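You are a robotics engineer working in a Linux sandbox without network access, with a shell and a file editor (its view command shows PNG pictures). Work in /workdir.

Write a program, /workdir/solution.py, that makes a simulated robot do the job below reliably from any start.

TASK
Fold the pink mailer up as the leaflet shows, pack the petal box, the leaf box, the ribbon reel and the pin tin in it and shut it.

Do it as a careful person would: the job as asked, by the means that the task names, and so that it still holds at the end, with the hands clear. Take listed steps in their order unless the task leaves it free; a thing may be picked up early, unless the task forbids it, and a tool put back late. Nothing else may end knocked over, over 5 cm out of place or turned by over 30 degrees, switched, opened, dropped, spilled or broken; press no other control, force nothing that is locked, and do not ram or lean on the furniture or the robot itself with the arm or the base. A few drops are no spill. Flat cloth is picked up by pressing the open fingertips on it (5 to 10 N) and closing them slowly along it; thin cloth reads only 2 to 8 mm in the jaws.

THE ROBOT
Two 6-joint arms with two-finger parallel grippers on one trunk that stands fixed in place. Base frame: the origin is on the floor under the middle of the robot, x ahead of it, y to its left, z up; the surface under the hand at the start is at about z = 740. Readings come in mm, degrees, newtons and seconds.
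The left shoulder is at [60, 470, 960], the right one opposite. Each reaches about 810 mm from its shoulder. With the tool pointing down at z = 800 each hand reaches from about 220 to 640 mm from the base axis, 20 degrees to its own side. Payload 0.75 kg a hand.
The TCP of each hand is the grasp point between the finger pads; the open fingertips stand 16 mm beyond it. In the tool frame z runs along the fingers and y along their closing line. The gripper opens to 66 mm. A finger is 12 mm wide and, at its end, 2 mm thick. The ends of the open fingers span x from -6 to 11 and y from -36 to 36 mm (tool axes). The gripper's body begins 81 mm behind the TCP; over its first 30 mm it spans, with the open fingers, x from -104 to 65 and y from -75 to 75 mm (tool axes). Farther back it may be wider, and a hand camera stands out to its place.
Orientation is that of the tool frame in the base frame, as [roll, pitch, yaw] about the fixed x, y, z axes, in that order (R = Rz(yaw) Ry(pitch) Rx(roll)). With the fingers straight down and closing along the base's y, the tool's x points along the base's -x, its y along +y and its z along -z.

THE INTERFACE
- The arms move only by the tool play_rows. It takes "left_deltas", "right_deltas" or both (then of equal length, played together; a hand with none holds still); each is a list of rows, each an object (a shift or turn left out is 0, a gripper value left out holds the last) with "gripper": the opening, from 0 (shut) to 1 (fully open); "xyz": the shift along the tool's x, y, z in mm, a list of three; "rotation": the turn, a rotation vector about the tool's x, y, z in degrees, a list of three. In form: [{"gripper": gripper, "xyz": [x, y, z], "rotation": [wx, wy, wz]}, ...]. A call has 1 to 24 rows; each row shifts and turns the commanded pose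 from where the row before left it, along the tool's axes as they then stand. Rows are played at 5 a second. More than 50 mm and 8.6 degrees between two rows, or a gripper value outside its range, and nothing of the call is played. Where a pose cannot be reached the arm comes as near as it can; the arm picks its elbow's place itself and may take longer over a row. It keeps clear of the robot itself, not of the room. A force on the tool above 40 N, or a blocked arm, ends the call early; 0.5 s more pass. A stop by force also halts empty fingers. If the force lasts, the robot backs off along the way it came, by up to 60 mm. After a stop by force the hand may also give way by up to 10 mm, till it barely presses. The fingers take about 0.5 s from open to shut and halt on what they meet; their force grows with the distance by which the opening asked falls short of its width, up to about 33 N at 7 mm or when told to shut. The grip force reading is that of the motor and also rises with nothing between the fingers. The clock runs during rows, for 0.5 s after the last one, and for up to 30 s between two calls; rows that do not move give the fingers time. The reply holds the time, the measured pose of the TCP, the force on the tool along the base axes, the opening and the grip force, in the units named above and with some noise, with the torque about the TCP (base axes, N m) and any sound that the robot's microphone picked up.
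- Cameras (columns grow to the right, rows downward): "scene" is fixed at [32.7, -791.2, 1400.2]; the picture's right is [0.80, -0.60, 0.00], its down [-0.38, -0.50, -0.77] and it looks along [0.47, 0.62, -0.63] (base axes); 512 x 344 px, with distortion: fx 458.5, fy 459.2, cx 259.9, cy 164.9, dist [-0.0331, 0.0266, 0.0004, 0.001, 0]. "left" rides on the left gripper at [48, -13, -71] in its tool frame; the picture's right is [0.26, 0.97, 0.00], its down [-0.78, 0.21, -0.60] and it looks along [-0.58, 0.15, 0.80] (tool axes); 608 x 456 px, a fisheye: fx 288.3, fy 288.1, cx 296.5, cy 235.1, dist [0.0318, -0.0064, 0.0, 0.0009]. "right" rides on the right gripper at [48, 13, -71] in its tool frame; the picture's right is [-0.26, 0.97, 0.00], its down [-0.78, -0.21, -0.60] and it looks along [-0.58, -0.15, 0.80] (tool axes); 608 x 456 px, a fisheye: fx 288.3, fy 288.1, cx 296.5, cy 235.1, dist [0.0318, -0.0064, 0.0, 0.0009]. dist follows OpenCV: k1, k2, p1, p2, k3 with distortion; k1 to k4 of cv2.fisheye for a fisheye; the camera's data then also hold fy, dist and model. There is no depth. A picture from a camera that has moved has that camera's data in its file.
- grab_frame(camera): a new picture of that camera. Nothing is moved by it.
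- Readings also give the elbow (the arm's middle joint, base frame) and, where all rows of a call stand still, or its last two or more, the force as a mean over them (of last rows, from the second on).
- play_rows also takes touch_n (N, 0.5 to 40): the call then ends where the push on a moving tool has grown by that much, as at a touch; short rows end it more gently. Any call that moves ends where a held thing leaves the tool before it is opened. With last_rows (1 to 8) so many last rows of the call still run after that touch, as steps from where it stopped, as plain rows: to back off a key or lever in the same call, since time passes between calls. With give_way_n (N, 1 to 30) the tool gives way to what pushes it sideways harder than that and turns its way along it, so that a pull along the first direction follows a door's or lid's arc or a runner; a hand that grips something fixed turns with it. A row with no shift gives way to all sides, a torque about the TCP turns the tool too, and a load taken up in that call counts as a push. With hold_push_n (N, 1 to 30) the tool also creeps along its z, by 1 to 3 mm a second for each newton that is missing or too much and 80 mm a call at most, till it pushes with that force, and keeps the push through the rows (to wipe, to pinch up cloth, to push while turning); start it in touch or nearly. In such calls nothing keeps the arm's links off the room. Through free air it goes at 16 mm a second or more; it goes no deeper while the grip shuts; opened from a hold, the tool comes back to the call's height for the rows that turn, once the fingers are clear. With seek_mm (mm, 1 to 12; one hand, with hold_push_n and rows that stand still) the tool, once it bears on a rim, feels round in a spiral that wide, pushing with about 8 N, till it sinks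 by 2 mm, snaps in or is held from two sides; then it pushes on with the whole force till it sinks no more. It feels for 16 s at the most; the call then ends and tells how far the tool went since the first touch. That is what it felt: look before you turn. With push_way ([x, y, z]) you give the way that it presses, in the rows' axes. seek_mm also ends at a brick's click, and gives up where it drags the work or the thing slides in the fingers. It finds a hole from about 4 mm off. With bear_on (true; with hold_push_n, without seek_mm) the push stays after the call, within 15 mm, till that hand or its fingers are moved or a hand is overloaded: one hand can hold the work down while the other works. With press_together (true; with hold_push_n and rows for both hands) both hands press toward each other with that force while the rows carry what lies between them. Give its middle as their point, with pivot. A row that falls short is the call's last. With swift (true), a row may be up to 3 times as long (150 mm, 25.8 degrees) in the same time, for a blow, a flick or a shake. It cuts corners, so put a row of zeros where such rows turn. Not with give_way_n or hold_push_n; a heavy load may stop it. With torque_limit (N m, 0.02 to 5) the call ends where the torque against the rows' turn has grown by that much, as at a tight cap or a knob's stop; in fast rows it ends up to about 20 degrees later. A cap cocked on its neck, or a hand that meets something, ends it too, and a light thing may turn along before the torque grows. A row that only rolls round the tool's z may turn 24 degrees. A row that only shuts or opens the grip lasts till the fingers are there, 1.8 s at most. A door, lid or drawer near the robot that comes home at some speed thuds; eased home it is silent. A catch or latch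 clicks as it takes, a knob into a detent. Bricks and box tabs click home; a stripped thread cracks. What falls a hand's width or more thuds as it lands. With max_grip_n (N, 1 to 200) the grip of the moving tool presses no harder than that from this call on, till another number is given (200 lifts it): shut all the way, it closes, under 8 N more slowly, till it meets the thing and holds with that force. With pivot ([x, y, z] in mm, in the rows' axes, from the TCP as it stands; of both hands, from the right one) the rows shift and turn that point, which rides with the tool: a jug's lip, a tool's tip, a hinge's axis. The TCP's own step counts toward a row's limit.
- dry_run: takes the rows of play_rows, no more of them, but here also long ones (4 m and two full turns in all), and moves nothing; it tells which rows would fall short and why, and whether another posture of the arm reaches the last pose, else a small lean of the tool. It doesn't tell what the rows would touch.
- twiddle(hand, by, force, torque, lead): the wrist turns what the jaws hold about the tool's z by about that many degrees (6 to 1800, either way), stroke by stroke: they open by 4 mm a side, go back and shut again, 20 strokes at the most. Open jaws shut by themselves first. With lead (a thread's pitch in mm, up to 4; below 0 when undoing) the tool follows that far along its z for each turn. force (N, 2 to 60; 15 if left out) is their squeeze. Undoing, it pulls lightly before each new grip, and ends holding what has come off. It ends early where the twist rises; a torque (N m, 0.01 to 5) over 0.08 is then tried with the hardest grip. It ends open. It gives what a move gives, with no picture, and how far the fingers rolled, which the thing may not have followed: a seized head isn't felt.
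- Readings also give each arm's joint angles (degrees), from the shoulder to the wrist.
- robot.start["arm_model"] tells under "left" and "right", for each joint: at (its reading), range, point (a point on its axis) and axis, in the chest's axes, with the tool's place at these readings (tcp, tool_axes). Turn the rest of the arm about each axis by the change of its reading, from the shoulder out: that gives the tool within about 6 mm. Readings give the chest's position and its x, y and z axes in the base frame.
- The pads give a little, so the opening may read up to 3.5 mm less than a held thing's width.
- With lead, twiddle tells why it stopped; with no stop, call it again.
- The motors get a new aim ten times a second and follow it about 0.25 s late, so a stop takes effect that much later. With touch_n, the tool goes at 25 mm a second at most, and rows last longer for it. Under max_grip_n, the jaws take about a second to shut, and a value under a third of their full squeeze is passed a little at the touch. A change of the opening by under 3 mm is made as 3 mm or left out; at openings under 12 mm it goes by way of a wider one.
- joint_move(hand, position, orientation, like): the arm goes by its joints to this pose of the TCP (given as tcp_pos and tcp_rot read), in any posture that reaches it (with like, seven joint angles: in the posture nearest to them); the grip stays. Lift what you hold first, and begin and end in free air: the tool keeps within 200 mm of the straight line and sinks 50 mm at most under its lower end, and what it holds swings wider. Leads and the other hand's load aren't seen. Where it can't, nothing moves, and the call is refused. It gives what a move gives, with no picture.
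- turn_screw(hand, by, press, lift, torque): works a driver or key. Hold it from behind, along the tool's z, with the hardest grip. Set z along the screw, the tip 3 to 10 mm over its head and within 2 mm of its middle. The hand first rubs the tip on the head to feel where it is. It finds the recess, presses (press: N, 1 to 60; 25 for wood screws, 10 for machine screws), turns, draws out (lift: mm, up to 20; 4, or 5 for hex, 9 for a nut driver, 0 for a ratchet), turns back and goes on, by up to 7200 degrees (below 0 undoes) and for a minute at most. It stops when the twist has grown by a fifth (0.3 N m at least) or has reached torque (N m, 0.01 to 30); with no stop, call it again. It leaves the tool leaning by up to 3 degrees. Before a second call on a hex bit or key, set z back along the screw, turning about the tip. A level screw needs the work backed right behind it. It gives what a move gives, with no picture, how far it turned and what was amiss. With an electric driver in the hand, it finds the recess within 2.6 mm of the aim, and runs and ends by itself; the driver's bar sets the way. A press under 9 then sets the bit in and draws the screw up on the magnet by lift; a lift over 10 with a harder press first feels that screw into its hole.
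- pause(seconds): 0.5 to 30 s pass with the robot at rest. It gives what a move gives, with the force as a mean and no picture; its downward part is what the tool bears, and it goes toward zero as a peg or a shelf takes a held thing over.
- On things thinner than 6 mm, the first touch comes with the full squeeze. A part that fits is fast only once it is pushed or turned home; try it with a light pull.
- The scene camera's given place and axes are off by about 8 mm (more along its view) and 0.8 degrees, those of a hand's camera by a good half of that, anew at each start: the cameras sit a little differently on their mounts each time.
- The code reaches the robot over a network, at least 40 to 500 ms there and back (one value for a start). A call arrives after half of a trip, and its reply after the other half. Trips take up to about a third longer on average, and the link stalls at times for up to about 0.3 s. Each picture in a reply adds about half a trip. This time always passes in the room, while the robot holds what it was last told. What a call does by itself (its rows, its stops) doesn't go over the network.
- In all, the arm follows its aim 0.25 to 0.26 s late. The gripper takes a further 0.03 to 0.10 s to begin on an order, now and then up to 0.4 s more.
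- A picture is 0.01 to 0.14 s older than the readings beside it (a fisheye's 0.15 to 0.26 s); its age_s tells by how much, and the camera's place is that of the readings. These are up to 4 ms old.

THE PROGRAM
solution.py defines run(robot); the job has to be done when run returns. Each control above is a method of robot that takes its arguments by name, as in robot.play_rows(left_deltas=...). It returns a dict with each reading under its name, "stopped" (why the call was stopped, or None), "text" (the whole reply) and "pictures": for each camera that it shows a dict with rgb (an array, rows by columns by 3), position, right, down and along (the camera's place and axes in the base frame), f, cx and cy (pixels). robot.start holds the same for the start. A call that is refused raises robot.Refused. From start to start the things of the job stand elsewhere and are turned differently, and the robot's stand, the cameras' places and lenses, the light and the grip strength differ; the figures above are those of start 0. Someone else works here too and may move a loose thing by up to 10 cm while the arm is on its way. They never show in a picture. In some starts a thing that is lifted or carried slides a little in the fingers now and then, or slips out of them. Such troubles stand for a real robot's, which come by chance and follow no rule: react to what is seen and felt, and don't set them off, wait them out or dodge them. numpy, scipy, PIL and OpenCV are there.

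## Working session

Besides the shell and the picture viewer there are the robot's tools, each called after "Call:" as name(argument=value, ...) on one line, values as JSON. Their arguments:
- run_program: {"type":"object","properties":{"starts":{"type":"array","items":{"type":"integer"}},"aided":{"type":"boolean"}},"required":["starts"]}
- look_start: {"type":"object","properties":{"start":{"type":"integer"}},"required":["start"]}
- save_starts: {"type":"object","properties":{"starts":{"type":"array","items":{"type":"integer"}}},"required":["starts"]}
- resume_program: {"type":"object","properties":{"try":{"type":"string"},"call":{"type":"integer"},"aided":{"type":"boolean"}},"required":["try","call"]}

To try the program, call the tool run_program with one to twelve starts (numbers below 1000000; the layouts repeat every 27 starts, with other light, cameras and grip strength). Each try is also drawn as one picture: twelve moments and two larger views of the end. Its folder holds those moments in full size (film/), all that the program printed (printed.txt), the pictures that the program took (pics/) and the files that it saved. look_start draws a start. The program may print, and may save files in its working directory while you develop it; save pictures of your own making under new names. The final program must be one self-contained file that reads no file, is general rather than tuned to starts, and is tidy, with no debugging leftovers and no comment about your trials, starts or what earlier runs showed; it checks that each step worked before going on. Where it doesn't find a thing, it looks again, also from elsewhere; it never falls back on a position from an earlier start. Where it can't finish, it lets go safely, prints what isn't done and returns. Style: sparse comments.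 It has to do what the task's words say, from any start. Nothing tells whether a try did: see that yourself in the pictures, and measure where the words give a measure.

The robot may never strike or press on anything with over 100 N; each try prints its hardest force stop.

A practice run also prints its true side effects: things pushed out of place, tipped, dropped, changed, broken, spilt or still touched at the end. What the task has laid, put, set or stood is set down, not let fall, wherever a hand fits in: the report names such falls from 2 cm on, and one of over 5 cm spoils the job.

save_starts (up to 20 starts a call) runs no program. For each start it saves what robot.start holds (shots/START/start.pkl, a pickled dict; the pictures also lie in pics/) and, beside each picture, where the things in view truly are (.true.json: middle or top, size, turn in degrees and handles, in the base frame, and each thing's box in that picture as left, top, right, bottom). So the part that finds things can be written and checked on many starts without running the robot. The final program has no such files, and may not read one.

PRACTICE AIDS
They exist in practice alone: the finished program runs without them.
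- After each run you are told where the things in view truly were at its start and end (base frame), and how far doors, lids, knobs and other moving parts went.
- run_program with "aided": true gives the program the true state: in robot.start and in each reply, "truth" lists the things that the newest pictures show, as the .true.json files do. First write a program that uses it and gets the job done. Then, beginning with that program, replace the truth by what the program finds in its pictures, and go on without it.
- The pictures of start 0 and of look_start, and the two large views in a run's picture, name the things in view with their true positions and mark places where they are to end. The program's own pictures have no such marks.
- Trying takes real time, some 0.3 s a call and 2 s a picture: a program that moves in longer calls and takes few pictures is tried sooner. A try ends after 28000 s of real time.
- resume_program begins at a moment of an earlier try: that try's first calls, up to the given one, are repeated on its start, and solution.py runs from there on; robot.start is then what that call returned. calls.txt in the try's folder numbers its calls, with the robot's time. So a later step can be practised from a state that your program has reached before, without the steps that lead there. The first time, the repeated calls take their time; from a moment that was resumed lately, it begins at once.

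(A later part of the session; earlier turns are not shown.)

View /workdir/runs/060_start19/film.png

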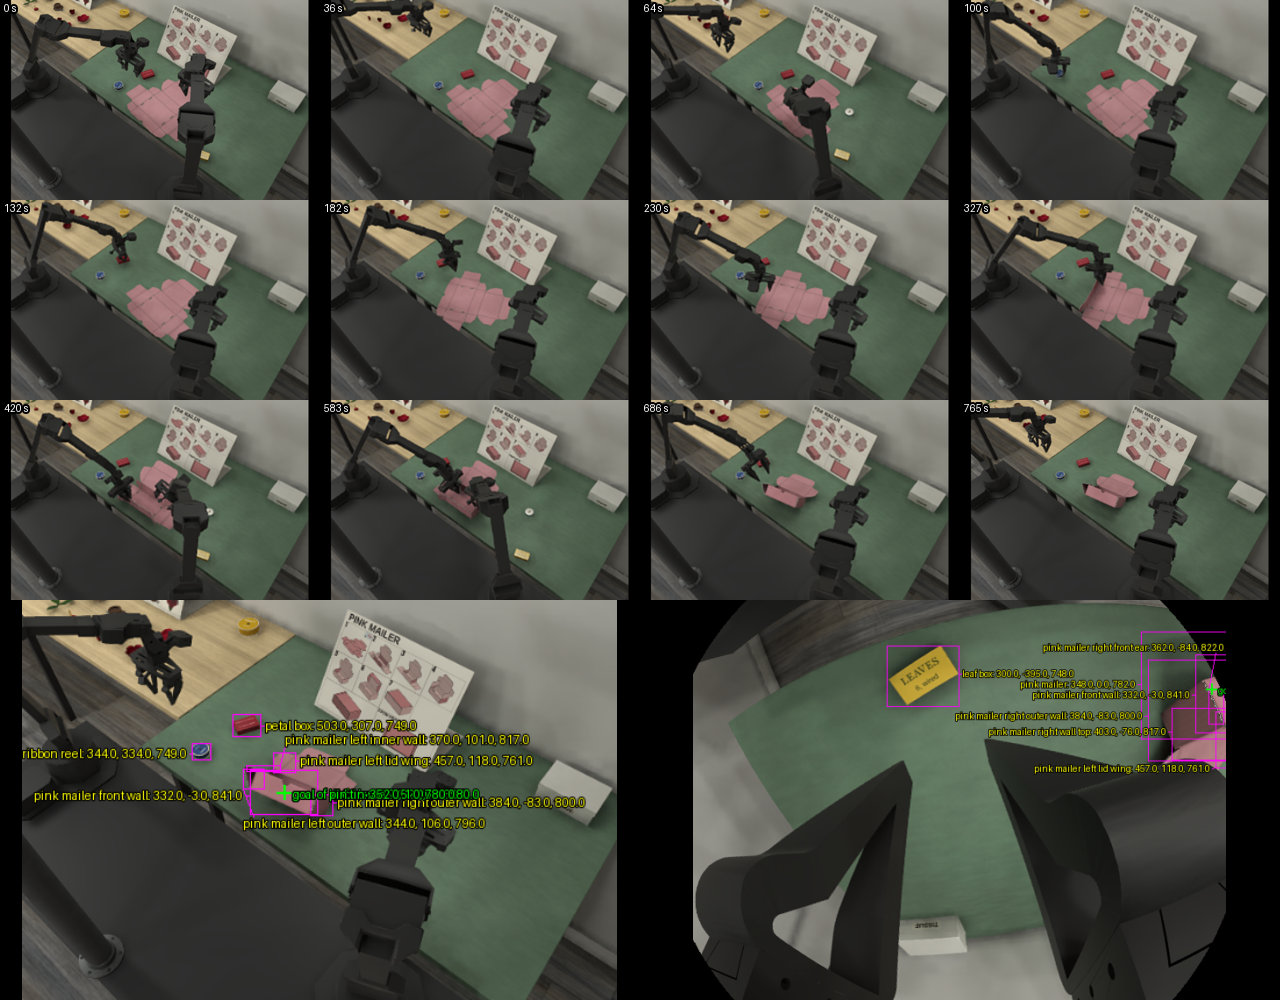

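```bash
cd /workdir; ls; wc -l src/*; cat src/k_walls.py
```

```text
build.py
ed.py
exp
fake.py
lg.py
mont.py
old
pics
plan.py
runs
shots
show.py
shs.py
solution.py
src
start0
t1.py
t2.py
t3.py
t4.py
t5.py
t6.py
t7.py
tr.py
util.py
v
viz.py
   180 src/a_math.py
   296 src/b_arms.py
   186 src/c_model.py
   115 src/d_calib.py
    69 src/e_space.py
   303 src/f_sight.py
   190 src/g_moves.py
    41 src/h_folds.py
    88 src/i_start.py
   169 src/j_things.py
   403 src/k_walls.py
    78 src/l_pack.py
   219 src/m_lid.py
    22 src/z_run.py
  2359 total


# ---------------------------------------------------------------- raising the front and back walls

PADS = [(x * s, y) for s in (1, -1) for x, y in ((110, -80), (110, 80), (118, 0), (55, 165))] + [(0, 185), (0, -80)]


def flat_station(bench):
    """Where the blank lies best for its long walls: across the robot, the front wall toward one arm."""
    s = 1 if abs(wrap(bench.mailer.state['yaw'] + 165)) < abs(wrap(bench.mailer.state['yaw'] + 15)) else -1
    return vec(np.clip(bench.table.edge + 170, 315, 380), 50 * s, -90 - 75 * s)


def slide(start, goal, count=13):
    """Places from start to goal, keeping toward the robot for as long as may be."""
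    way = vec(*(goal - start)[:2], wrap(goal[2] - start[2]))
    return [start + way * (t * t if way[0] > 0 else t * (2 - t), t, t) for t in np.linspace(0, 1, count)]


def near(mailer, goal, shift, turn):
    return norm((mailer.place - goal)[:2]) < shift and abs(wrap(mailer.place[2] - goal[2])) < turn


def drag(bench, goal, force=8):
    """Slides the flat blank with a fingertip of each hand pressed on it."""
    body, mailer, places = bench.body, bench.mailer, slide(bench.mailer.place, goal)
    turns = {arm: leaning((0, 25 * arm.side), (-1, 0)) for arm in bench.arms}
    for count in (13, 9, 6, 4):
        ways = {pad: np.array([Mailer(*place).at(*pad, 2) for place in places[:count]]) for pad in PADS}
        left, right = ({pad: way for pad, way in ways.items() if way[:, 0].min() > bench.table.edge + 25
                        and ease(arm, [(way[0] + EZ * 45, turns[arm])] + [(p, turns[arm]) for p in way], 0) > 0}.values()
                       for arm in bench.arms)
        apart, *pair = max((((a - b)[:, 1].min() + 0.3 * norm(a[0] - b[0]), a, b) for a in left for b in right
                            if (a - b)[:, 1].min() > 90), key=lambda option: option[0], default=(0,))
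        if apart:
            break
    else:
        raise Failed('the blank is out of reach')
    plans = {}
    for arm in bench.arms:
        bench.park(arm)
    for arm, way in zip(bench.arms, pair):
        bench.press(arm, way[0] + EZ, turns[arm], force)
        plans[arm] = [(arm.joints_for(a + (b - a) * t, turns[arm], arm.aim), 0, force * (0.3 * (b - a) / max(norm(b - a), 3) - EZ))
                      for a, b in zip(way, way[1:]) for t in (0.33, 0.67, 1)]
    body.play(plans, rest=1)
    mailer.state.update(zip(POSE, places[count - 1]))
    bench.expect(shift=12, turn=5)
    for arm in bench.arms:
        bench.let_go(arm, 0, EZ * 50)
    bench.park(bench.right)
    bench.look(bench.left)


def best_crease(bench, arm, name, alongs, poses):
    options = [Crease(bench.mailer, name, along, camera) for along in alongs for camera in (1, -1)]
    return max(options, key=lambda crease: ease(arm, poses(crease)))


def pry(bench, arm, name, depth):
    """Lifts the edge of a flat panel: one fingertip pins the card before the crease, the other rubs the edge up."""
    body, lean, start = bench.body, 27, (87, 87, 85.5, 88)[bench.retry % 4]

    def rocked(crease, anchor, angle, width):
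        return anchor + crease.ray(angle - 90) * width / 2, crease.tool(angle)

    def poses(crease):
        return [rocked(crease, crease.at(0, depth + 4 - OPEN, -CARD / 2), angle, OPEN) for angle in (start, 100, 90 + lean)]

    crease = best_crease(bench, arm, name, (-30, 30), poses)
    p, R = poses(crease)[0]
    bench.park(bench.other(arm))
    bench.approach(arm, (p, R), EZ * 45, EZ * 6, OPEN, 1.2)
    body.move(arm, p - EZ * 2, speed=20, push=-3 * EZ)
    body.play({arm: arm.stay(1, (OPEN + depth + 6) / 2) + arm.stay(2, depth + 6)})
    outward = np.sign(R[:, 1] @ crease.out)
    arm.lever = -outward * 20
    body.stay(arm, 3, push=-15 * EZ - 1.5 * crease.out)
    body.stay(arm, 6, grip=depth - 8, max_grip_n=10)
    arm.lever = -outward * arm.width / 2
    anchor = arm.target()[0] - crease.ray(start - 90) * arm.width / 2
    body.play({arm: [(arm.joints_for(*rocked(crease, anchor, angle, arm.width), arm.aim), arm.grip, arm.push)
                     for angle in np.linspace(start, 90 + lean, 24)[1:]]}, rest=8)
    body.stay(arm, 2, push=-7 * EZ)
    body.move(arm, *rocked(crease, anchor, 90 + lean, OPEN), grip=OPEN, push=NO_PUSH, max_grip_n=200)
    bench.let_go(arm, OPEN, crease.ray(70) * 45)
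    bench.expect({name: (5, 6)}, 8, 3)
    bench.look(arm, name, focus=bench.mailer.local(crease.origin)[:2] * 0.7)


def hook(bench, arm, crease, angle, depth, wrist, floor):
    """Sets the outer fingertip down before a panel's lifted edge. Gives its place under the edge and its way there."""
    edge, way = crease.at(angle, depth, CARD / 2), crease.ray(wrist - 5.6)
    height = crease.plane(edge)[1]
    tip = edge - way * (height - np.clip(height - 5, floor, 2.5)) / way[2]
    pose = crease.outer_finger(tip, wrist, 30)
    bench.approach(arm, pose, edge - tip + crease.out * 15 + EZ * 35, crease.out * 12 + EZ * 4, 30, 1.2)
    bench.body.move(arm, pose[0] + crease.out * 10, speed=20)
    return tip, way


def raise_front(bench, arm):
    body, mailer, other, wrist = bench.body, bench.mailer, bench.other(arm), 52
    angle = mailer.state['front']
    if angle < 2.5:
        return pry(bench, arm, 'front', 53.2)

    def finger(crease, p):
        return crease.outer_finger(p, wrist, 30)

    def arc(start, end):
        return [finger(crease, crease.at(t, 41, CARD / 2)) for t in np.linspace(start, end, 2 + int(abs(end - start) / 12))[1:]]

    crease = best_crease(bench, arm, 'front', (-30, 30), lambda c: [finger(c, c.at(t, 43)) for t in (5, 90, 160)])
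    bench.park(arm)
    bench.press(other, *mailer.hand_pose((0, 15, 3), (0, 42), (arm.side, 0)), 16)
    if angle < 22:
        tip, way = hook(bench, arm, crease, angle, 53.2, wrist, -0.5)
        under = norm(crease.at(angle, 53.2, CARD / 2) - tip)
        body.move(arm, *finger(crease, tip), speed=30, push=-2 * crease.out)
        body.play({arm: arm.line([finger(crease, crease.at(t, 53.2, CARD / 2) - way * k) for t, k in (
            (angle + 8, under + 1), (max(28, angle + 14), (under + 13) / 2), (42, 12))], 30, push=2 * crease.ray(120))})
        angle = 42
    else:
        angle -= 14
        bench.approach(arm, finger(crease, crease.at(angle, 41, CARD / 2)), crease.ray(wrist) * 50, NO_PUSH, 30, 2)
    for top in (100, 130, 151):
        body.play({arm: arm.line(arc(angle, top), 50, push=crease.ray(top + 90) * min(0.06 * top, 8))}, rest=2)
        angle = top
    body.pause(12)
    body.play({arm: arm.line(arc(angle, 70), 50, push=NO_PUSH)})
    body.move(arm, arm.target()[0] + crease.ray(60) * 40)
    bench.expect({'front': (88, 30), 'left front ear': (-8, 12), 'right front ear': (-8, 12)})
    bench.let_go(other, 0, EZ * 45 + mailer.R[:, 1] * 20)
    bench.park(other)
    bench.look(arm, 'front')


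def raise_back(bench, arm):
    """Slips a finger under the lid, pinches it and folds the back wall by it; the lid stays bent open."""
    body, mailer, other, wrist = bench.body, bench.mailer, bench.other(arm), 55
    angle, s = mailer.state['back'], other.side
    if angle < 30 and mailer.state['flap'] + angle < 2.5:
        return pry(bench, arm, 'flap', 47.8)

    def pinch(angle, lid):
        return crease.at(angle, WALL_H) + crease.ray(lid) * 69, crease.tool(lid)

    def arc(start, end):
        return [pinch(t, min(t, wrist)) for t in np.linspace(start, end, 2 + int(abs(end - start) / 10))[1:]]

    flap = best_crease(bench, arm, 'flap', (0,), lambda c: [c.outer_finger(c.at(t, 45), w, 30) for t, w in ((5, 60), (90, 100))])
    crease = Crease(mailer, 'back', 0)
    crease.camera = flap.camera
    bench.park(arm)
    bench.press(other, *mailer.hand_pose((-45 * s, -12, 3), (-14 * s, -14), (s, 0)), 16)
    if angle < 30:
        tip, _ = hook(bench, arm, flap, mailer.state['flap'], 47.8, 60, 0.5)
        body.move(arm, tip - 2 * crease.out + flap.ray(150) * 15, speed=30)
        body.play({arm: arm.line([crease.outer_finger(crease.at(t, r, CARD / 2), w, 30) for t, r, w in (
            (6, 196, 52), (12, 190, 42), (18, 175, 36), (21, 150, 33), (22, 122, 32))], 50)})
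        angle = 24
        body.move(arm, crease.at(angle, 122), crease.tool(30), speed=30, grip=0, rest=3)
    else:
        p, R = pinch(angle, angle + mailer.state['lid'])
        bench.approach(arm, (p, R), -R[:, 2] * 105, -R[:, 2] * 90, 55)
        body.move(arm, p, speed=50)
        body.stay(arm, 4, grip=0)
    if arm.width > 0.8:
        for top in (top for top in (55, 90, 130, 160) if top > angle):
            push = crease.ray(top + 90) * min(0.06 * top, 8) - 2 * crease.ray(top)
            body.play({arm: arm.line(arc(angle, top), 40, push=push)}, rest=2)
            angle = top
        body.pause(20)
        body.play({arm: arm.line(arc(angle, 90), 40, push=NO_PUSH)}, rest=1)
        bench.expect({'back': (86, 15), 'lid': (-51, 15), 'left back ear': (-25, 15), 'right back ear': (-25, 15),
                      'left wing': (1, 3), 'right wing': (1, 3), 'flap': (None, 4), 'front': (None, 4)})
    else:
        bench.expect({name: (None, 8) for name in ('back', 'lid', 'flap')})
    bench.let_go(arm, 60, crease.ray(50) * 100)
    bench.let_go(other, 0, EZ * 70)
    bench.park(other)
    bench.look(arm, 'back', 'lid', focus=(0, 50))


def raise_walls(bench):
    mailer, station = bench.mailer, flat_station(bench)
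    state, front = mailer.state, bench.left if station[1] > 0 else bench.right
    back = bench.other(front)

    def in_place():
        return state['front'] > 20 or near(mailer, station, *((22, 8) if state['flap'] < 2.5 else (50, 15)))

    bench.work_through(
        ('turn the blank', in_place, partial(drag, bench, station)),
        ('lift the flap', lambda: state['flap'] >= 2.5 or state['front'] > 20, partial(pry, bench, back, 'flap', 47.8), 'flap'),
        ('raise the front wall', lambda: state['front'] > 72, partial(raise_front, bench, front), 'front'),
        ('raise the back wall', lambda: state['back'] > 68, partial(raise_back, bench, back), 'back', 'lid', 'flap'), tries=10)


# ---------------------------------------------------------------- the side walls

def hold_front(bench, arm):
    """Pinches the front wall and carries the mailer by it to where both arms reach its sides."""
    body, mailer, s = bench.body, bench.mailer, arm.side

    def pinch(z, place):
        return Mailer(*place).hand_pose((-55 * s, -HALF_W - 1, z), (-28 * s, 0), (s, 0))

    p, R = pinch(22, mailer.place)
    p = p + mailer.R[:, 1] * 35 * sin(mailer.state['front'] - 90)
    bench.park(bench.other(arm))
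    bench.approach(arm, (p, R), -R[:, 2] * 60, -R[:, 2] * 42, 35)
    body.move(arm, *pinch(22, mailer.place), speed=40)
    body.stay(arm, 4, grip=0)
    if arm.width < 0.8:
        raise Failed('the front wall was missed')
    if not near(mailer, BOX_STATION, 12, 5):
        body.play({arm: arm.line([pinch(40, place) for place in slide(mailer.place, BOX_STATION, 9)], 60)}, free=True)
        mailer.state.update(zip(POSE, BOX_STATION))
        body.settle(arm)
        body.move(arm, *pinch(22, mailer.place), speed=30, push=-3 * EZ)
    body.stay(arm, 3, push=-12 * EZ)
    bench.holder = arm
    bench.expect({'front': (90, 3), 'back': (None, 3), 'lid': (None, 3), arm.hand + ' front ear': (None, 10),
                  arm.hand + ' back ear': (None, 5)}, 8, 4)


def side_crease(mailer, arm):
    crease = Crease(mailer, arm.hand + ' outer', 0)
    crease.camera = -mailer.R[:, 1]
    return crease


def side_pinch(mailer, arm, z):
    crease = side_crease(mailer, arm)
    return crease.origin - crease.out * 3 + EZ * z, crease.tool(90)


def bestride_side(bench, arm, z):
    pose = side_pinch(bench.mailer, arm, z)
    bench.approach(arm, pose, EZ * (77 - z), EZ * (62 - z), 36, 2)
    bench.body.move(arm, *pose, speed=40)


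def hold_side(bench, arm, z=22):
    bestride_side(bench, arm, z)
    bench.body.stay(arm, 4, grip=0)
    bench.body.stay(arm, 3, push=-12 * EZ)
    if arm.width < 4:
        raise Failed('the side wall was missed')
    if bench.holder:
        bench.let_go(bench.holder, 30)
    bench.holder = arm
    bench.expect()


def locked(bench, arm):
    return bench.mailer.state[arm.hand + ' outer'] > 64


def steady(bench, arm):
    """Has the other hand hold the mailer for this one."""
    other = bench.other(arm)
    if bench.holder is not other:
        (hold_side if locked(bench, other) else hold_front)(bench, other)
        bench.look(arm, 'back', arm.hand + ' back ear', arm.hand + ' front ear')


def fold_ear(bench, arm, end):
    steady(bench, arm)
    body, mailer, name = bench.body, bench.mailer, f'{arm.hand} {end} ear'
    s, e, start = -arm.side, 1 if end == 'back' else -1, mailer.state[name] - 28

    def pose(t):
        lean = s * np.interp(t, (-30, 90, 170), (38, 22, 0)), -e * np.interp(t, (80, 170), (0, 22))
        return mailer.hand_pose((s * (EAR_X + 40 * cos(t)), e * (HALF_W - 40 * sin(t)), 13), lean, (-s, 0))

    def push(t):
        return mailer.R @ vec(-s * sin(t), -e * cos(t), 0) * np.clip(t / 60, 0.5, 2.6)

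    p, R = pose(start)
    bench.approach(arm, (p, R), -R[:, 2] * 60, -R[:, 2] * 12, 0, 2)
    body.play({arm: arm.follow([(pose(t), 0, push(t)) for t in np.linspace(start, 160, 15)], 50)}, rest=2)
    body.pause(6)
    body.play({arm: arm.line([pose(t) for t in (145, 130, 120)], 50, push=NO_PUSH)})
    body.move(arm, arm.target()[0] + EZ * 60)
    bench.expect({name: (98, 30), 'back': (None, 7)})
    bench.look(arm, name, 'back')


def trim_back(bench, arm):
    """Brings the back wall upright by its ear."""
    steady(bench, arm)
    body, mailer, name = bench.body, bench.mailer, arm.hand + ' back ear'
    crease = Crease(mailer, 'back', -84 * arm.side)
    p = crease.at(mailer.state['back'], 28, -32)
    bench.approach(arm, (p, frame(-EZ, x=-mailer.R[:, 1])), EZ * 50, EZ * 30, 35)
    body.move(arm, p, speed=40)
    body.stay(arm, 3, grip=0)
    body.move(arm, crease.at(92, 28, -32), speed=20, push=7 * crease.ray(230), rest=4)
    bench.let_go(arm, 25, EZ * 60)
    bench.expect({'back': (86, 6), name: (93, 6)})
    bench.look(arm, name, 'back')


def roll(bench, arm):
    """Raises the outer wall and rolls the inner one over the ears."""
    steady(bench, arm)
    body, mailer, holder, crease = bench.body, bench.mailer, bench.holder, side_crease(bench.mailer, arm)
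    outer, top, inner = (mailer.state[arm.hand + part] for part in (' outer', ' top', ' inner'))

    def fingers(which, u, z, wrist, width):
        return crease.origin + crease.out * u + EZ * z + which * crease.ray(wrist - 90) * width / 2, crease.tool(wrist)

    def go(which, stations, push):
        push = crease.out * push[0] + EZ * push[1]
        body.play({arm: arm.follow([(fingers(which, *station), station[3], push) for station in stations])}, rest=2)

    if outer < 15:
        bench.approach(arm, fingers(1, 130, 3, 48, 0), crease.out * 5 + EZ * 37, NO_PUSH, 0, 2)
        p, R = holder.target()
        body.stay(holder, 2, push=NO_PUSH)
        body.move(holder, p + EZ * 25, rot(crease.axis * 4) @ R, speed=40)
        body.play({arm: arm.line([fingers(1, u, z, 48, 0) for u, z in ((92, 3), (90, 22))], 50)})
        body.move(holder, p, R, speed=30, push=-3 * EZ)
        body.stay(holder, 3, push=-12 * EZ)
    elif top + inner < 60:
        bench.approach(arm, fingers(1, 92 * cos(outer - 8), 92 * sin(outer - 8), 48, 0), crease.out * 30 + EZ * 15, NO_PUSH, 0, 3)
    if outer < 15 or top + inner < 60:
        go(1, [(92 * cos(t), 92 * sin(t), 48, 0) for t in (25, 40, 55, 70, 75) if t > outer - 5], (-1, 1))
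        go(1, [(12, 89, 48, 0), (-8, 86, 48, 20)], (-2, 0))
    else:
        bench.approach(arm, fingers(-1, 50 * cos(outer - 14), 50 * sin(outer - 14), 48, 56), crease.ray(48) * 50, NO_PUSH, 56, 2)
        go(-1, [(44 * cos(t), 44 * sin(t), 48, 56) for t in (55, 70)], (-1, 0))
    go(-1, [(3, 42, wrist, 48) for wrist in (48, 60, 75)] + [(3, 40, 90, 48)], (-1, -2))
    go(-1, [(2, 22, 90, 34), (2, 20, 90, 26)], (0, -2))
    go(-1, [(1.4, 20, 90, 18), (1.4, 20, 90, 11)], (0, 0))


def seat(bench, arm, home):
    """Squeezes the double wall that stands between the fingers and leans it inward until its tabs are home."""
    body, crease, other = bench.body, side_crease(bench.mailer, arm), bench.other(arm)
    outer, top, inner = (arm.hand + part for part in (' outer', ' top', ' inner'))
    body.stay(arm, 5, grip=0, push=-5 * EZ)
    if bench.holder and locked(bench, other):
        bench.let_go(other, 30)
        bench.park(other)
    p = arm.target()[0]
    for wrist in (100, 105, 109):
        if not home():
            body.move(arm, p - EZ, crease.tool(wrist), speed=30, push=-7 * EZ, rest=2)
    body.move(arm, p, crease.tool(90), speed=30, push=-8 * EZ, rest=2)
    bench.let_go(arm, 30)
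    bench.expect({outer: (89.5, 30), top: (81, 0), inner: (98, 0)})
    bench.expect({arm.hand + ear: (89.5, 0) for ear in (' front ear', ' back ear')})
    bench.look(arm, outer)
    if not locked(bench, arm):
        bench.expect({top: (52, 12), inner: (56, 15), outer: (None, 8)})
        bench.expect({arm.hand + ear: (98, 8) for ear in (' front ear', ' back ear')})
        bench.look(arm, outer)
        return
    bench.expect({outer: (89.5, 0)})
    for y in (0, -28, 28):
        if y == 0 or not home():
            bench.press(arm, *bench.mailer.hand_pose((-82 * arm.side, y, 56), (-10 * arm.side, 0), (arm.side, 0)), 17)
            bench.let_go(arm, 0, EZ * 40)


def lock(bench, arm):
    """Rolls the side wall and seats it until both its tabs have been heard to click."""
    clicks = bench.body.clicks

    def home():
        return bench.body.clicks >= clicks + 2

    roll(bench, arm)
    for again in range(4):
        if again:
            bestride_side(bench, arm, 20)
        seat(bench, arm, home)
        if home() or not locked(bench, arm):
            return
    print(f'The {arm.hand} wall stands, but its tabs were not heard to click.')


def side_steps(bench, arm):
    state, side = bench.mailer.state, arm.hand + ' '
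    for end in ('back', 'front'):
        name = side + end + ' ear'
        yield f'fold in the {name}', lambda name=name: state[name] > 82, partial(fold_ear, bench, arm, end), name, 'front', 'back'
    yield 'bring the back wall upright', lambda: state['back'] > 82 or locked(bench, arm), partial(trim_back, bench, arm), 'back'
    yield f'lock the {side}wall', partial(locked, bench, arm), partial(lock, bench, arm), side + 'outer', side + 'top', side + 'inner'


def build_sides(bench):
    first = bench.right if bench.mailer.state['yaw'] < -90 else bench.left
    bench.work_through(*side_steps(bench, first), *side_steps(bench, bench.other(first)))
    if bench.holder:
        bench.let_go(bench.holder, 30)
    bench.park(first)
    bench.expect({'front': (89.5, 0), 'back': (88.5, 1.5), 'lid': (None, 4)}, 8, 4)
    bench.look(bench.other(first), 'lid')
```

```bash
cd /workdir; cat src/f_sight.py; cat src/g_moves.py
```

```text
# ---------------------------------------------------------------- following the mailer in pictures

RASTER = vec(-210, -115)


def lineage(name):
    return [name] + lineage(PANELS[name][0]) if name else []


def panel_rims(name):
    """Points and outward normals all round a panel, and which of them lie on a cut edge."""
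    outline, (cut, normals) = PANELS[name][3], EDGES[name]
    points, outward = edge_samples([outline + outline[:1]])
    rest = np.array([np.linalg.norm(cut - p, axis=1).min(initial=9) > 2.5 for p in points])
    return np.r_[cut, points[rest]], np.r_[normals, outward[rest]], np.arange(len(cut) + rest.sum()) < len(cut)


def panel_raster():
    labels = np.zeros((420, 385), np.uint8)
    for k, panel in enumerate(PANELS.values()):
        cv2.fillPoly(labels, [np.round((np.array(panel[3]) - RASTER)[:, ::-1]).astype(np.int32)], k + 1)
    return labels


def outline_points(outline):
    pairs = zip(np.array(outline, float), np.roll(outline, -1, 0))
    return np.array([np.r_[a + (b - a) * t, 0] for a, b in pairs for t in np.linspace(0, 1, 2 + int(norm(b - a) / 25))[:-1]])


RIMS = [panel_rims(name) for name in PANELS]
OWNERS = np.concatenate([[k] * len(rim[0]) for k, rim in enumerate(RIMS)])
CUT = np.concatenate([rim[2] for rim in RIMS])
LABELS = panel_raster()
OUTLINES = [outline_points(panel[3]) for panel in PANELS.values()]
MOVED_BY = {name: np.array([name in lineage(other) for other in PANELS]) for name in CREASES}


def first_hit(frames, origin, points):
    """For the rays to the points, the share of the way at which each first meets the card."""
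    nearest = np.full(len(points), np.inf)
    for k, (R, p) in enumerate(frames.values()):
        o, v = (origin - p) @ R, (points - origin) @ R
        t = -o[2] / (v[:, 2] + 1e-9)
        i, j = np.clip(o[:2] + v[:, :2] * t[:, None] - RASTER + 0.5, 0, vec(*LABELS.shape) - 1).astype(int).T
        nearest = np.where((LABELS[i, j] == k + 1) & (t > 0), np.minimum(nearest, t), nearest)
    return nearest


def visible_edges(frames, camera, panels=None):
    """The cut edges and the outline of the mailer that the camera should see, and the panel of each point."""
    rims = [(points @ R.T + p, normals @ R.T, np.tile(R[:, 2] * np.sign((camera.p - p) @ R[:, 2]), (len(points), 1)))
            for (R, p), (points, normals, _) in zip(frames.values(), RIMS)]
    use = np.ones(len(OWNERS), bool) if panels is None else panels[OWNERS]
    points, normals, faces = (np.concatenate(part)[use] for part in zip(*rims))
    tangents, sight = np.cross(faces, normals), points - camera.p
    sight /= np.linalg.norm(sight, axis=1)[:, None]
    out = np.cross(tangents, sight)
    slant = np.linalg.norm(out, axis=1)
    out *= (np.sign((out * normals).sum(1)) / (slant + 1e-9))[:, None]
    edges = points + np.where(CUT[use, None], faces, out) * CARD / 2
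    beyond = edges + out * np.where(CUT[use, None], 3, 0.3)
    inner, outer = np.split(first_hit(frames, camera.p, np.r_[points + faces * 1.6 - normals * 2, beyond]), 2)
    behind = (outer - 1) * np.linalg.norm(points - camera.p, axis=1)
    keep = (inner > 1) & (slant > 0.3) & np.where(CUT[use], behind > np.where(OWNERS[use] == 0, -3, 7), np.isinf(outer))
    # A rim's corrugation hides the outline that lies close behind it.
    rims, others = np.flatnonzero(keep & CUT[use]), np.flatnonzero(keep & ~CUT[use])
    alongside = (sight[others] @ sight[rims].T > cos(1.3)) & (np.abs(tangents[others] @ tangents[rims].T) > 0.9)
    keep[others[alongside.any(1)]] = False
    return edges[keep], tangents[keep], out[keep], OWNERS[use][keep]


def silhouette(frames, camera, scale=1.0):
    mask = np.zeros((camera.size[::-1] * scale).astype(int), np.uint8)
    points = np.concatenate([outline @ R.T + p for outline, (R, p) in zip(OUTLINES, frames.values())])
    corners = np.round(((camera.project(points) + 0.5) * scale - 0.5) * 16).astype(np.int32)
    for polygon in np.split(corners, np.cumsum([len(outline) for outline in OUTLINES])[:-1]):
        cv2.fillPoly(mask, [polygon], 1, shift=4)
    return mask


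def overlap(frames, camera):
    """How well the mailer's shape covers pink and nothing else, in pixels."""
    if not hasattr(camera, 'shape'):
        camera.shape = cv2.resize(evidence(camera, card=1, green=-1, white=-0.5), None, None, 0.5, 0.5, cv2.INTER_AREA)
    return 4 * float(camera.shape[silhouette(frames, camera, 0.5) > 0].sum())


def mismatch(frames, camera):
    """Bare table well inside the mailer's shape and pink well outside it, as a share of all that is pink."""
    shape, card = silhouette(frames, camera), evidence(camera, card=1)
    wrong = evidence(camera, green=1) * cv2.erode(shape, disc(10)) + card * (1 - cv2.dilate(shape, disc(10)))
    return float(wrong.sum() / (card.sum() + 5000))


def edge_match(frames, camera, panels):
    """The length, in pixels, along which the panels' edges lie where pink ends."""
    if not hasattr(camera, 'smooth'):
        camera.smooth = cv2.GaussianBlur(camera.pink, (0, 0), 0.8)
    points, tangents, normals, _ = visible_edges(frames, camera, panels)
    uv, n, seen = across(camera, points, tangents, normals)
    pink = np.array([map_coordinates(camera.smooth, (uv + n * s).T[::-1], order=1) for s in (-3, 0.5, 2, 3.5)])
    drop = np.clip((pink[0] - pink[1:].min(0)) / (pink[0] + 15), 0, 0.5) * 2
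    length = np.linalg.norm(camera.project(points + tangents * 4) - uv, axis=1)
    return float(((drop - 0.3) * length)[seen].sum())


def scan(mailer, name, prior, spread, values, score):
    low, high = (-np.inf, np.inf) if name in POSE else (-75, 135) if name.endswith(('ear', 'lid')) else (-8, 135)
    values = np.unique(np.clip(values, low, high))
    merit = [score(mailer.frames(**{name: value})) - 60 * ((value - prior) / spread) ** 2 for value in values]
    mailer.state[name] = float(values[int(np.argmax(merit))])


def refine(mailer, cameras, prior, spreads, reaches):
    """Fits the mailer and, within their play, the cameras to the edges. Gives the share of edges that fit."""
    names = list(spreads)
    spread = np.concatenate([[spreads[name] for name in names]] + [camera.play for camera in cameras])
    for reach in reaches:
        frames, rows, misses, seen = mailer.frames(), [], [], []
        for i, camera in enumerate(cameras):
            points, tangents, normals, owners = visible_edges(frames, camera)
            found, n, ok = find_edges(camera, points, tangents, normals, reach)
            uv = camera.project(points)
            g = np.stack([((camera.project(points + e) - uv) * n).sum(1) for e in np.eye(3)], 1)
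            J = np.zeros((len(points), len(spread)))
            for k, name in enumerate(names):
                if name in ('x', 'y'):
                    J[:, k] = g[:, POSE.index(name)]
                    continue
                parent, point, axis = ('floor', (0, 0), EZ) if name == 'yaw' else PANELS[name][:3]
                R, p = frames[parent]
                J[:, k] = np.cross(points - R @ vec(*point, 0) - p, g) @ R @ axis * np.pi / 180
                J[:, k] *= name == 'yaw' or MOVED_BY[name][owners]
            J[:, len(names) + 6 * i:][:, :6] = -np.c_[g, np.cross(points - camera.p, g) * np.pi / 180]
            rows.append(J[ok])
            misses.append(((uv - found) * n).sum(1)[ok])
            seen.append((owners[in_view(camera, uv) | ok], owners[ok]))
        J, r = np.concatenate(rows), np.concatenate(misses)
        x = np.concatenate([[mailer.state[name] - prior[name] for name in names]] + [camera.slip for camera in cameras])
        step = np.zeros(len(x))
        for scale in np.geomspace(reach / 2, max(0.7, reach / 8), 5):
            w = 0.3 / (scale ** 2 + (r + J @ step) ** 2) ** 2 * scale ** 2
            H = J.T @ (J * w[:, None]) + np.diag(spread ** -2.0)
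            step = -np.linalg.solve(H, J.T @ (w * r) + x / spread ** 2)
        for name, change in zip(names, step):
            mailer.state[name] += change
        for camera, change in zip(cameras, step[len(names):].reshape(-1, 6)):
            camera.slip, camera.p, camera.R = camera.slip + change, camera.p + change[:3], rot(change[3:]) @ camera.R
    due, found = (np.concatenate(part) for part in zip(*seen))
    fitting = found[np.abs(r + J @ step) < 1.5]
    doubt = dict(zip(names, np.sqrt(np.diag(np.linalg.inv(H)))))
    for name in names[3:]:
        if MOVED_BY[name][fitting].sum() < max(5, 0.3 * MOVED_BY[name][due].sum()):
            doubt[name] = spreads[name]
    return len(fitting) / (len(due) + 20), doubt


def track(mailer, cameras, spreads):
    """Updates the mailer's place and angles, each believed to within its spread. Gives the fit and the new spreads."""
    prior, spreads = dict(mailer.state), {name: spreads[name] for name in POSE + tuple(CREASES) if spreads[name]}
    loose = [name for name in spreads if spreads[name] >= (2 if name in POSE else 7)]

    def cover(frames):
        return sum(overlap(frames, camera) for camera in cameras)

    for width, count in ((2.4, 13), (1.5, 11), (0.5, 7), (0.2, 5)):
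        for name in loose:
            values = mailer.state[name] + spreads[name] * np.linspace(-width, width, count)
            scan(mailer, name, prior[name], spreads[name], values, cover)
    refine(mailer, cameras, prior, spreads, (14, 9, 6))
    hinges = [name for name in loose if name not in POSE]
    for _ in range(2):
        for name in hinges:
            values = mailer.state[name] + np.arange(-200, 200, 2.5)
            values = values[(np.abs(values - prior[name]) < 2.8 * spreads[name]) | (values == mailer.state[name])]
            scan(mailer, name, prior[name], spreads[name], values,
                 lambda frames: cover(frames) + 8 * sum(edge_match(frames, camera, MOVED_BY[name]) for camera in cameras))
        fit, doubt = refine(mailer, cameras, prior, spreads, (7, 4, 3))
        if all(doubt[name] < 4 for name in hinges):
            break
    return fit, doubt


# ---------------------------------------------------------------- the table and the things on it

CELL = 10.0
GRID_X, GRID_Y = np.arange(60, 901, CELL), np.arange(-640, 641, CELL)
GRID = np.stack(np.meshgrid(GRID_X, GRID_Y, indexing='ij'), -1)


def disc(radius):
    span = np.arange(-int(radius), int(radius) + 1)
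    return (np.hypot(*np.meshgrid(span, span)) <= radius).astype(np.uint8)


def footprint(mailer):
    mask = np.zeros(GRID.shape[:2], np.uint8)
    for outline, (R, p) in zip(OUTLINES, mailer.frames().values()):
        cells = ((outline @ R.T + p)[:, :2] - GRID[0, 0]) / CELL
        cv2.fillPoly(mask, [np.round(cells[:, ::-1] * 16).astype(np.int32)], 1, shift=4)
    return mask


class Table:
    """Where the table top is open, where its near edge runs and how far back it is clear of the leaflet."""

    def __init__(self, cameras, mailer):
        green = [top_view(c, cv2.blur(evidence(c, green=1), (5, 5)), GRID_X, GRID_Y) > 0.7 for c in cameras]
        bare = cv2.morphologyEx(np.any(green, 0).astype(np.uint8), cv2.MORPH_OPEN, np.ones((3, 3)))
        self.open = cv2.morphologyEx(bare | footprint(mailer), cv2.MORPH_CLOSE, disc(5), borderValue=0)
        near = np.abs(GRID_Y) < 400
        self.edge = float(np.percentile(GRID_X[bare.argmax(0)][near & bare.any(0)], 30))
        beyond = (GRID_X > self.edge + 220)[:, None] & (self.open == 0)
        seen = self.open[np.searchsorted(GRID_X, self.edge + 220)] > 0
        if seen.sum() < 30:
            raise Failed('the table is not to be seen')
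        ends = np.interp(GRID_Y, GRID_Y[seen], np.where(beyond.any(0), GRID_X[beyond.argmax(0)], GRID_X[-1])[seen])
        self.ends = cv2.erode(ends[None].astype(np.float32), np.ones((1, 5)))[0] - CELL / 2

    def room_behind(self, points):
        """The leaflet leans back, so that there is more room higher up."""
        return (np.interp(points[:, 1], GRID_Y, self.ends) + 0.55 * (points[:, 2] - TABLE) - points[:, 0]).min()


class Thing:
    def __init__(self, name, colour, length, width, height):
        self.name, self.colour, self.length, self.width, self.height = name, colour, length, width, height
        self.round = length == width
        self.place, self.spot, self.base = None, None, 0.0
        rim = [(cos(a), sin(a)) for a in range(0, 360, 15)] if self.round else [(1, 1), (-1, 1), (-1, -1), (1, -1)]
        self.rim = np.array(rim) * (length / 2, width / 2)
        # The tin's sides mirror what is around it: only its top can be told by colour.
        self.shape = np.array([(x, y, z) for z in (height - 1 if colour == 'white' else 0, height) for x, y in self.rim])

    def middle(self, height=0.0):
        return vec(*self.place[:2], TABLE + self.base + height)

    def corners(self, place, scale=1.0):
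        return self.shape * (scale, scale, 1) @ rot_z(place[2]).T + vec(*place[:2], TABLE + self.base)

    def points(self):
        rim = edge_samples([list(self.rim) + [self.rim[0]]])[0] @ rot_z(self.place[2]).T
        return np.concatenate([rim + self.middle(z) for z in (2, self.height / 2, self.height)])

    def mask(self, camera, place, scale=1.0):
        mask = np.zeros(camera.rgb.shape[:2], np.uint8)
        corners = np.round(camera.project(self.corners(place, scale)) * 16).astype(np.int32)
        return cv2.fillConvexPoly(mask, cv2.convexHull(corners), 1, shift=4)

    def sort_pixels(self, camera, mailer):
        """The pixels of the thing's colour, those of what it may stand on, and the pale ones of lettering and rims."""
        prepare(camera)
        c = camera.colours
        if self.base:
            # In their shade the mailer's inner walls look almost red.
            ground = np.any([c[name] for name in ('green', 'card', 'red', 'yellow', 'blue') if name != self.colour], 0)
            own = cv2.morphologyEx(c['crimson' if self.colour == 'red' else self.colour].astype(np.uint8), cv2.MORPH_CLOSE, disc(4)) > 0
            return own, ground & ~own, c['white'] & ~own
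        blank = (cv2.dilate(silhouette(mailer.frames(), camera), disc(4)) > 0) & (c['card'] | c['white'])
        own = (c[self.colour] | c['card'] & (self.colour == 'red')) & ~blank
        return own, c['green'] | blank, c['white'] & ~blank & ~own

    def fit(self, camera, pixels, start):
        """Fits the thing's outline to one picture. Gives its place and how sure that is, from 0 to 1."""
        own, ground, pale = pixels
        image = own.astype(np.float32) - ground * np.float32(0.8) + pale * np.float32(0.3)

        def score(place):
            return cv2.sumElems(image * self.mask(camera, place))[0]

        turns = [0] if self.round else range(0, 180, 15)
        place = max((start + vec(x, y, turn) for turn in turns for x in (-12, 0, 12) for y in (-12, 0, 12)), key=score)
        best = score(place)
        for step in (6, 3, 1.5, 0.7):
            for _ in range(8):
                trials = [place + way * sign * step for way in (EX, EY, EZ * 1.5)[:3 - self.round] for sign in (1, -1)]
                scores = [score(trial) for trial in trials]
                if max(scores) <= best:
                    break
                best, place = max(scores), trials[int(np.argmax(scores))]
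        inside = self.mask(camera, place) > 0
        around = (self.mask(camera, place, 1.6) > 0) & (self.mask(camera, place, 1.25) == 0)
        uv = camera.project(self.corners(place))
        if inside.sum() < 60 or (uv < -15).any() or (uv > camera.size + 15).any():
            return place, 0.0
        filled = 0.3 + 0.7 * (own | pale)[inside].mean() - 1.2 * ground[inside].mean() - 2 * own[around].mean()
        return place, float(min(1, own[inside].mean() * 3) * min(1, 0.2 + ground[around].mean()) * filled)

    def find(self, camera, mailer, allowed):
        """Fits at the likeliest places in one picture."""
        cell, pixels = CELL / 2, self.sort_pixels(camera, mailer)
        xs, ys = np.arange(GRID_X[0], GRID_X[-1] + 1, cell), np.arange(GRID_Y[0], GRID_Y[-1] + 1, cell)
        own = top_view(camera, pixels[0].astype(np.float32), xs, ys, TABLE + self.base + self.height)
        ring = disc(13) - np.pad(disc(10), 3)
        merit = cv2.filter2D(own, -1, disc(4) / disc(4).sum()) - 3 * cv2.filter2D(own, -1, ring / ring.sum())
        merit = merit[::2, ::2] * allowed
        for _ in range(2):
            peak = np.unravel_index(merit.argmax(), merit.shape)
            if merit[peak] > 0.12:
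                yield self.fit(camera, pixels, vec(*GRID[peak], 0))
            merit[np.linalg.norm(GRID - GRID[peak], axis=-1) < 60] = 0


# ---------------------------------------------------------------- moving about and looking

DOWN = frame(-EZ, x=-EX)
NO_PUSH = np.zeros(3)

# For the left hand: the fingertips' place from the mailer, the wrist's lean and the side of the camera.
VIEWS = (((-25, 130, 135), (0, 25), (-1, 0)), ((0, 140, 110), (0, 38), (0, 1)), ((-90, 120, 130), (-15, 25), (-1, 1)),
         ((-60, 60, 160), (0, 15), (-1, 0)), ((-10, 200, 150), (0, 35), (0, 1)), ((-70, 170, 190), (-10, 25), (-1, 1)),
         ((-60, 100, 230), (0, 15), (-1, 0)))
LOW_VIEWS = (((-20, 150, 70), (0, 55), (-1, 0)), ((-50, 140, 80), (-15, 45), (-1, 0)), ((0, 150, 90), (0, 40), (0, 1)))


class Bench:
    """What is known of the mailer, the things and the table, and the hands' ways among them."""

    def __init__(self, robot):
        self.body = Body(robot)
        self.arms = self.left, self.right = self.body.left, self.body.right
        self.mailer = self.table = self.holder = None
        self.retry = 0
        self.doubt = dict.fromkeys(POSE + tuple(CREASES), 0.0)
        self.things = [Thing('petal box', 'red', 70, 48, 18), Thing('leaf box', 'yellow', 66, 36, 17),
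                       Thing('ribbon reel', 'blue', 50, 50, 18), Thing('pin tin', 'white', 43, 43, 17)]

    def other(self, arm):
        return self.right if arm is self.left else self.left

    def obstacles(self, arm):
        other = self.other(arm)
        return mailer_points(self.mailer), hand_points(other.pose(), other.width)

    def room(self, arm, q, width, obstacles):
        """The hand's room beyond the margin it needs from the mailer, the other hand, the table, the trunk and the leaflet."""
        pose = arm.pose_at(q)
        points = hand_points(pose, width)
        return vec(min(gaps(pose, width, obstacles[0])) - 10, min(gaps(pose, width, obstacles[1])) - 20,
                   points[:, 2].min() - TABLE - 30, plate_gap(arm, q, width) - 5, self.table.room_behind(points) - 15)

    def home(self, arm):
        return arm.joints_for(vec(310, 370 * arm.side, 950), DOWN)

    def route(self, arm, goal, width):
        """Postures to swing through on the way to the goal."""
        obstacles, start, width = self.obstacles(arm), arm.aim, max(width, arm.width)
        need = np.minimum(0, np.minimum(*(self.room(arm, q, width, obstacles) for q in (start, goal)))) - 1

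        def clear(a, b):
            shares = np.linspace(0, 1, 3 + int(np.abs(b - a).max() / 3))[1:-1]
            return all((self.room(arm, a + (b - a) * t, width, obstacles) >= need).all() for t in shares)

        def exits(q):
            p, R = arm.pose_at(q)
            found = [arm.joints_for(p + shift, R, q) for shift in (
                EZ * 50, -R[:, 2] * 70 + EZ * 20, vec(0, 90 * arm.side, 70), vec(-20, 170 * arm.side, 90), EZ * 150)]
            return [[]] + [[f] for f in found if f is not None and clear(q, f)]

        if clear(start, goal):
            return [goal]
        outs, ins = exits(start), exits(goal)
        for via in ([], [self.home(arm)]):
            for a, b in sorted(((a, b) for a in range(len(outs)) for b in range(len(ins))), key=sum):
                middle = ([start] + outs[a])[-1:] + via + (ins[b] + [goal])[:1]
                if all(clear(u, v) for u, v in zip(middle, middle[1:])):
                    return outs[a] + via + ins[b] + [goal]
        raise Failed(f'the {arm.hand} hand finds no clear way')

    def swing(self, arm, goal, grip=None):
        grip = arm.grip if grip is None else grip
        if arm.adrift:
            self.body.jump(arm, arm.q - arm.sag(arm.q))
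        for q in self.route(arm, goal, grip):
            self.body.play({arm: arm.swing(q, 200, grip)}, rest=int(q is goal), free=True)

    def travel(self, arm, p, R, grip=None):
        q = arm.joints_for(p, R)
        if q is None:
            raise Failed(f'the {arm.hand} arm cannot reach {np.round(p)}')
        self.swing(arm, q, grip)

    def park(self, arm):
        self.swing(arm, self.home(arm))

    def approach(self, arm, pose, far, near, grip, within=1.5):
        """Brings the fingertips by way of a far to a near offset from the pose, and lets them come to rest there."""
        self.travel(arm, pose[0] + far, pose[1], grip)
        self.body.move(arm, pose[0] + near, free=True)
        self.body.settle(arm, within=within)
        if not self.other(arm).push.any() and self.moved(arm):
            raise Failed('the mailer has been moved')

    def moved(self, arm):
        """Whether the hand sees the mailer out of its place. After two new starts at a step the full looks decide alone."""
        return self.retry < 2 and mismatch(self.mailer.frames(), self.body.picture(arm.hand)) > 0.08

    def press(self, arm, p, R, force):
        """Sets the shut fingertips on a point and leans on it."""
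        self.approach(arm, (p, R), EZ * 45, EZ * 8, 0, 2)
        self.body.move(arm, p - EZ, speed=25, push=-3 * EZ)
        self.body.stay(arm, 3, push=-force * EZ)

    def let_go(self, arm, grip, shift=None, back=60):
        """Ends the push, opens the fingers and draws them away, if not told otherwise along themselves."""
        arm.lever = 0.0
        if self.holder is arm:
            self.holder = None
        self.body.stay(arm, 2, push=NO_PUSH)
        if grip != arm.grip:
            self.body.stay(arm, 3, grip=grip, max_grip_n=200)
        p, R = arm.target()
        self.body.move(arm, p + (-R[:, 2] * back if shift is None else shift), speed=80)

    def back_off(self):
        """Frees both hands from whatever they were at."""
        for arm in self.arms:
            p, R = arm.target()
            if p[2] < TABLE + 200 and self.room(arm, arm.aim, arm.width, self.obstacles(arm))[:3].min() < 15:
                for shift in (-R[:, 2] * 70, EZ * 70, -R[:, 2] * 30):
                    if arm.joints_for(p + shift, R, arm.aim) is not None:
                        self.let_go(arm, min(OPEN, arm.width + 20), shift)
                        break
        self.holder = None

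    def expect(self, angles=None, shift=5, turn=2.5):
        """Notes how far the mailer may have moved, and for each crease named its likely angle and a spread."""
        for name, spread in zip(POSE, (shift, shift, turn)):
            self.doubt[name] = max(self.doubt[name], spread)
        for name, (angle, spread) in (angles or {}).items():
            self.doubt[name] = spread
            if angle is not None:
                self.mailer.state[name] = angle

    def views(self, arm, focus, views):
        flip, obstacles = vec(1, arm.side, 1), self.obstacles(arm)
        for offset, lean, camera in views:
            q = arm.joints_for(focus + vec(*offset) * flip, leaning(lean * flip[:2], camera * flip[:2]))
            if q is not None and self.room(arm, q, OPEN, obstacles).min() > 0:
                yield q

    def study(self, cameras, prior, spreads):
        self.mailer.state.update(prior)
        for camera in cameras:
            camera.arm.place_camera(camera, camera.q)
        return (*track(self.mailer, cameras, spreads), dict(self.mailer.state))

    def look(self, arm, *wanted, focus=(0, 0), views=VIEWS):
        """Takes pictures from one place after another until the mailer's place and the wanted angles are sure."""
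        prior, cameras, best = dict(self.mailer.state), [], (0.0,)
        spreads = {name: spread and max(spread, 3 if name in ('x', 'y') else 1.5) for name, spread in self.doubt.items()}
        wide = {name: 35 if name in ('x', 'y') else 12 if name == 'yaw' else 2 * spread for name, spread in spreads.items()}
        for q in list(self.views(arm, self.mailer.at(*focus), views)):
            self.swing(arm, q, OPEN)
            cameras = cameras[-2:] + [self.body.picture(arm.hand)]
            best = self.study(cameras, prior, spreads)
            if best[0] < 0.45:
                best = max(best, self.study(cameras, prior, wide), key=lambda result: result[0])
            self.mailer.state.update(best[2] if best[0] > 0.33 else prior)
            if best[0] > 0.45 and all(best[1][name] < 2.5 for name in POSE + wanted if name in best[1]):
                break
        if best[0] <= 0.33:
            raise Failed('the mailer is not to be seen where it should be')
        self.doubt.update(best[1])
        return cameras

    def attempt(self, what, action, creases):
        try:
            action()
        except Failed as failure:
            print(f'While trying to {what}: {failure}.')
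            self.back_off()
            self.expect({name: (None, 30) for name in creases}, 20, 8)
            for arm in self.arms:
                self.park(arm)
            for arm in self.arms:
                self.look(arm)
                self.park(arm)

    def work_through(self, *steps, tries=5):
        """Takes the first step whose result is missing until none is. A step: name, test, action, the creases it moves."""
        taken = []
        while True:
            what, _, action, *creases = next((step for step in steps if not step[1]()), (None,) * 3)
            if what is None:
                return
            self.retry = taken.count(what)
            if self.retry == tries:
                raise Failed(f'could not {what}')
            taken.append(what)
            self.attempt(what, action, creases)
```

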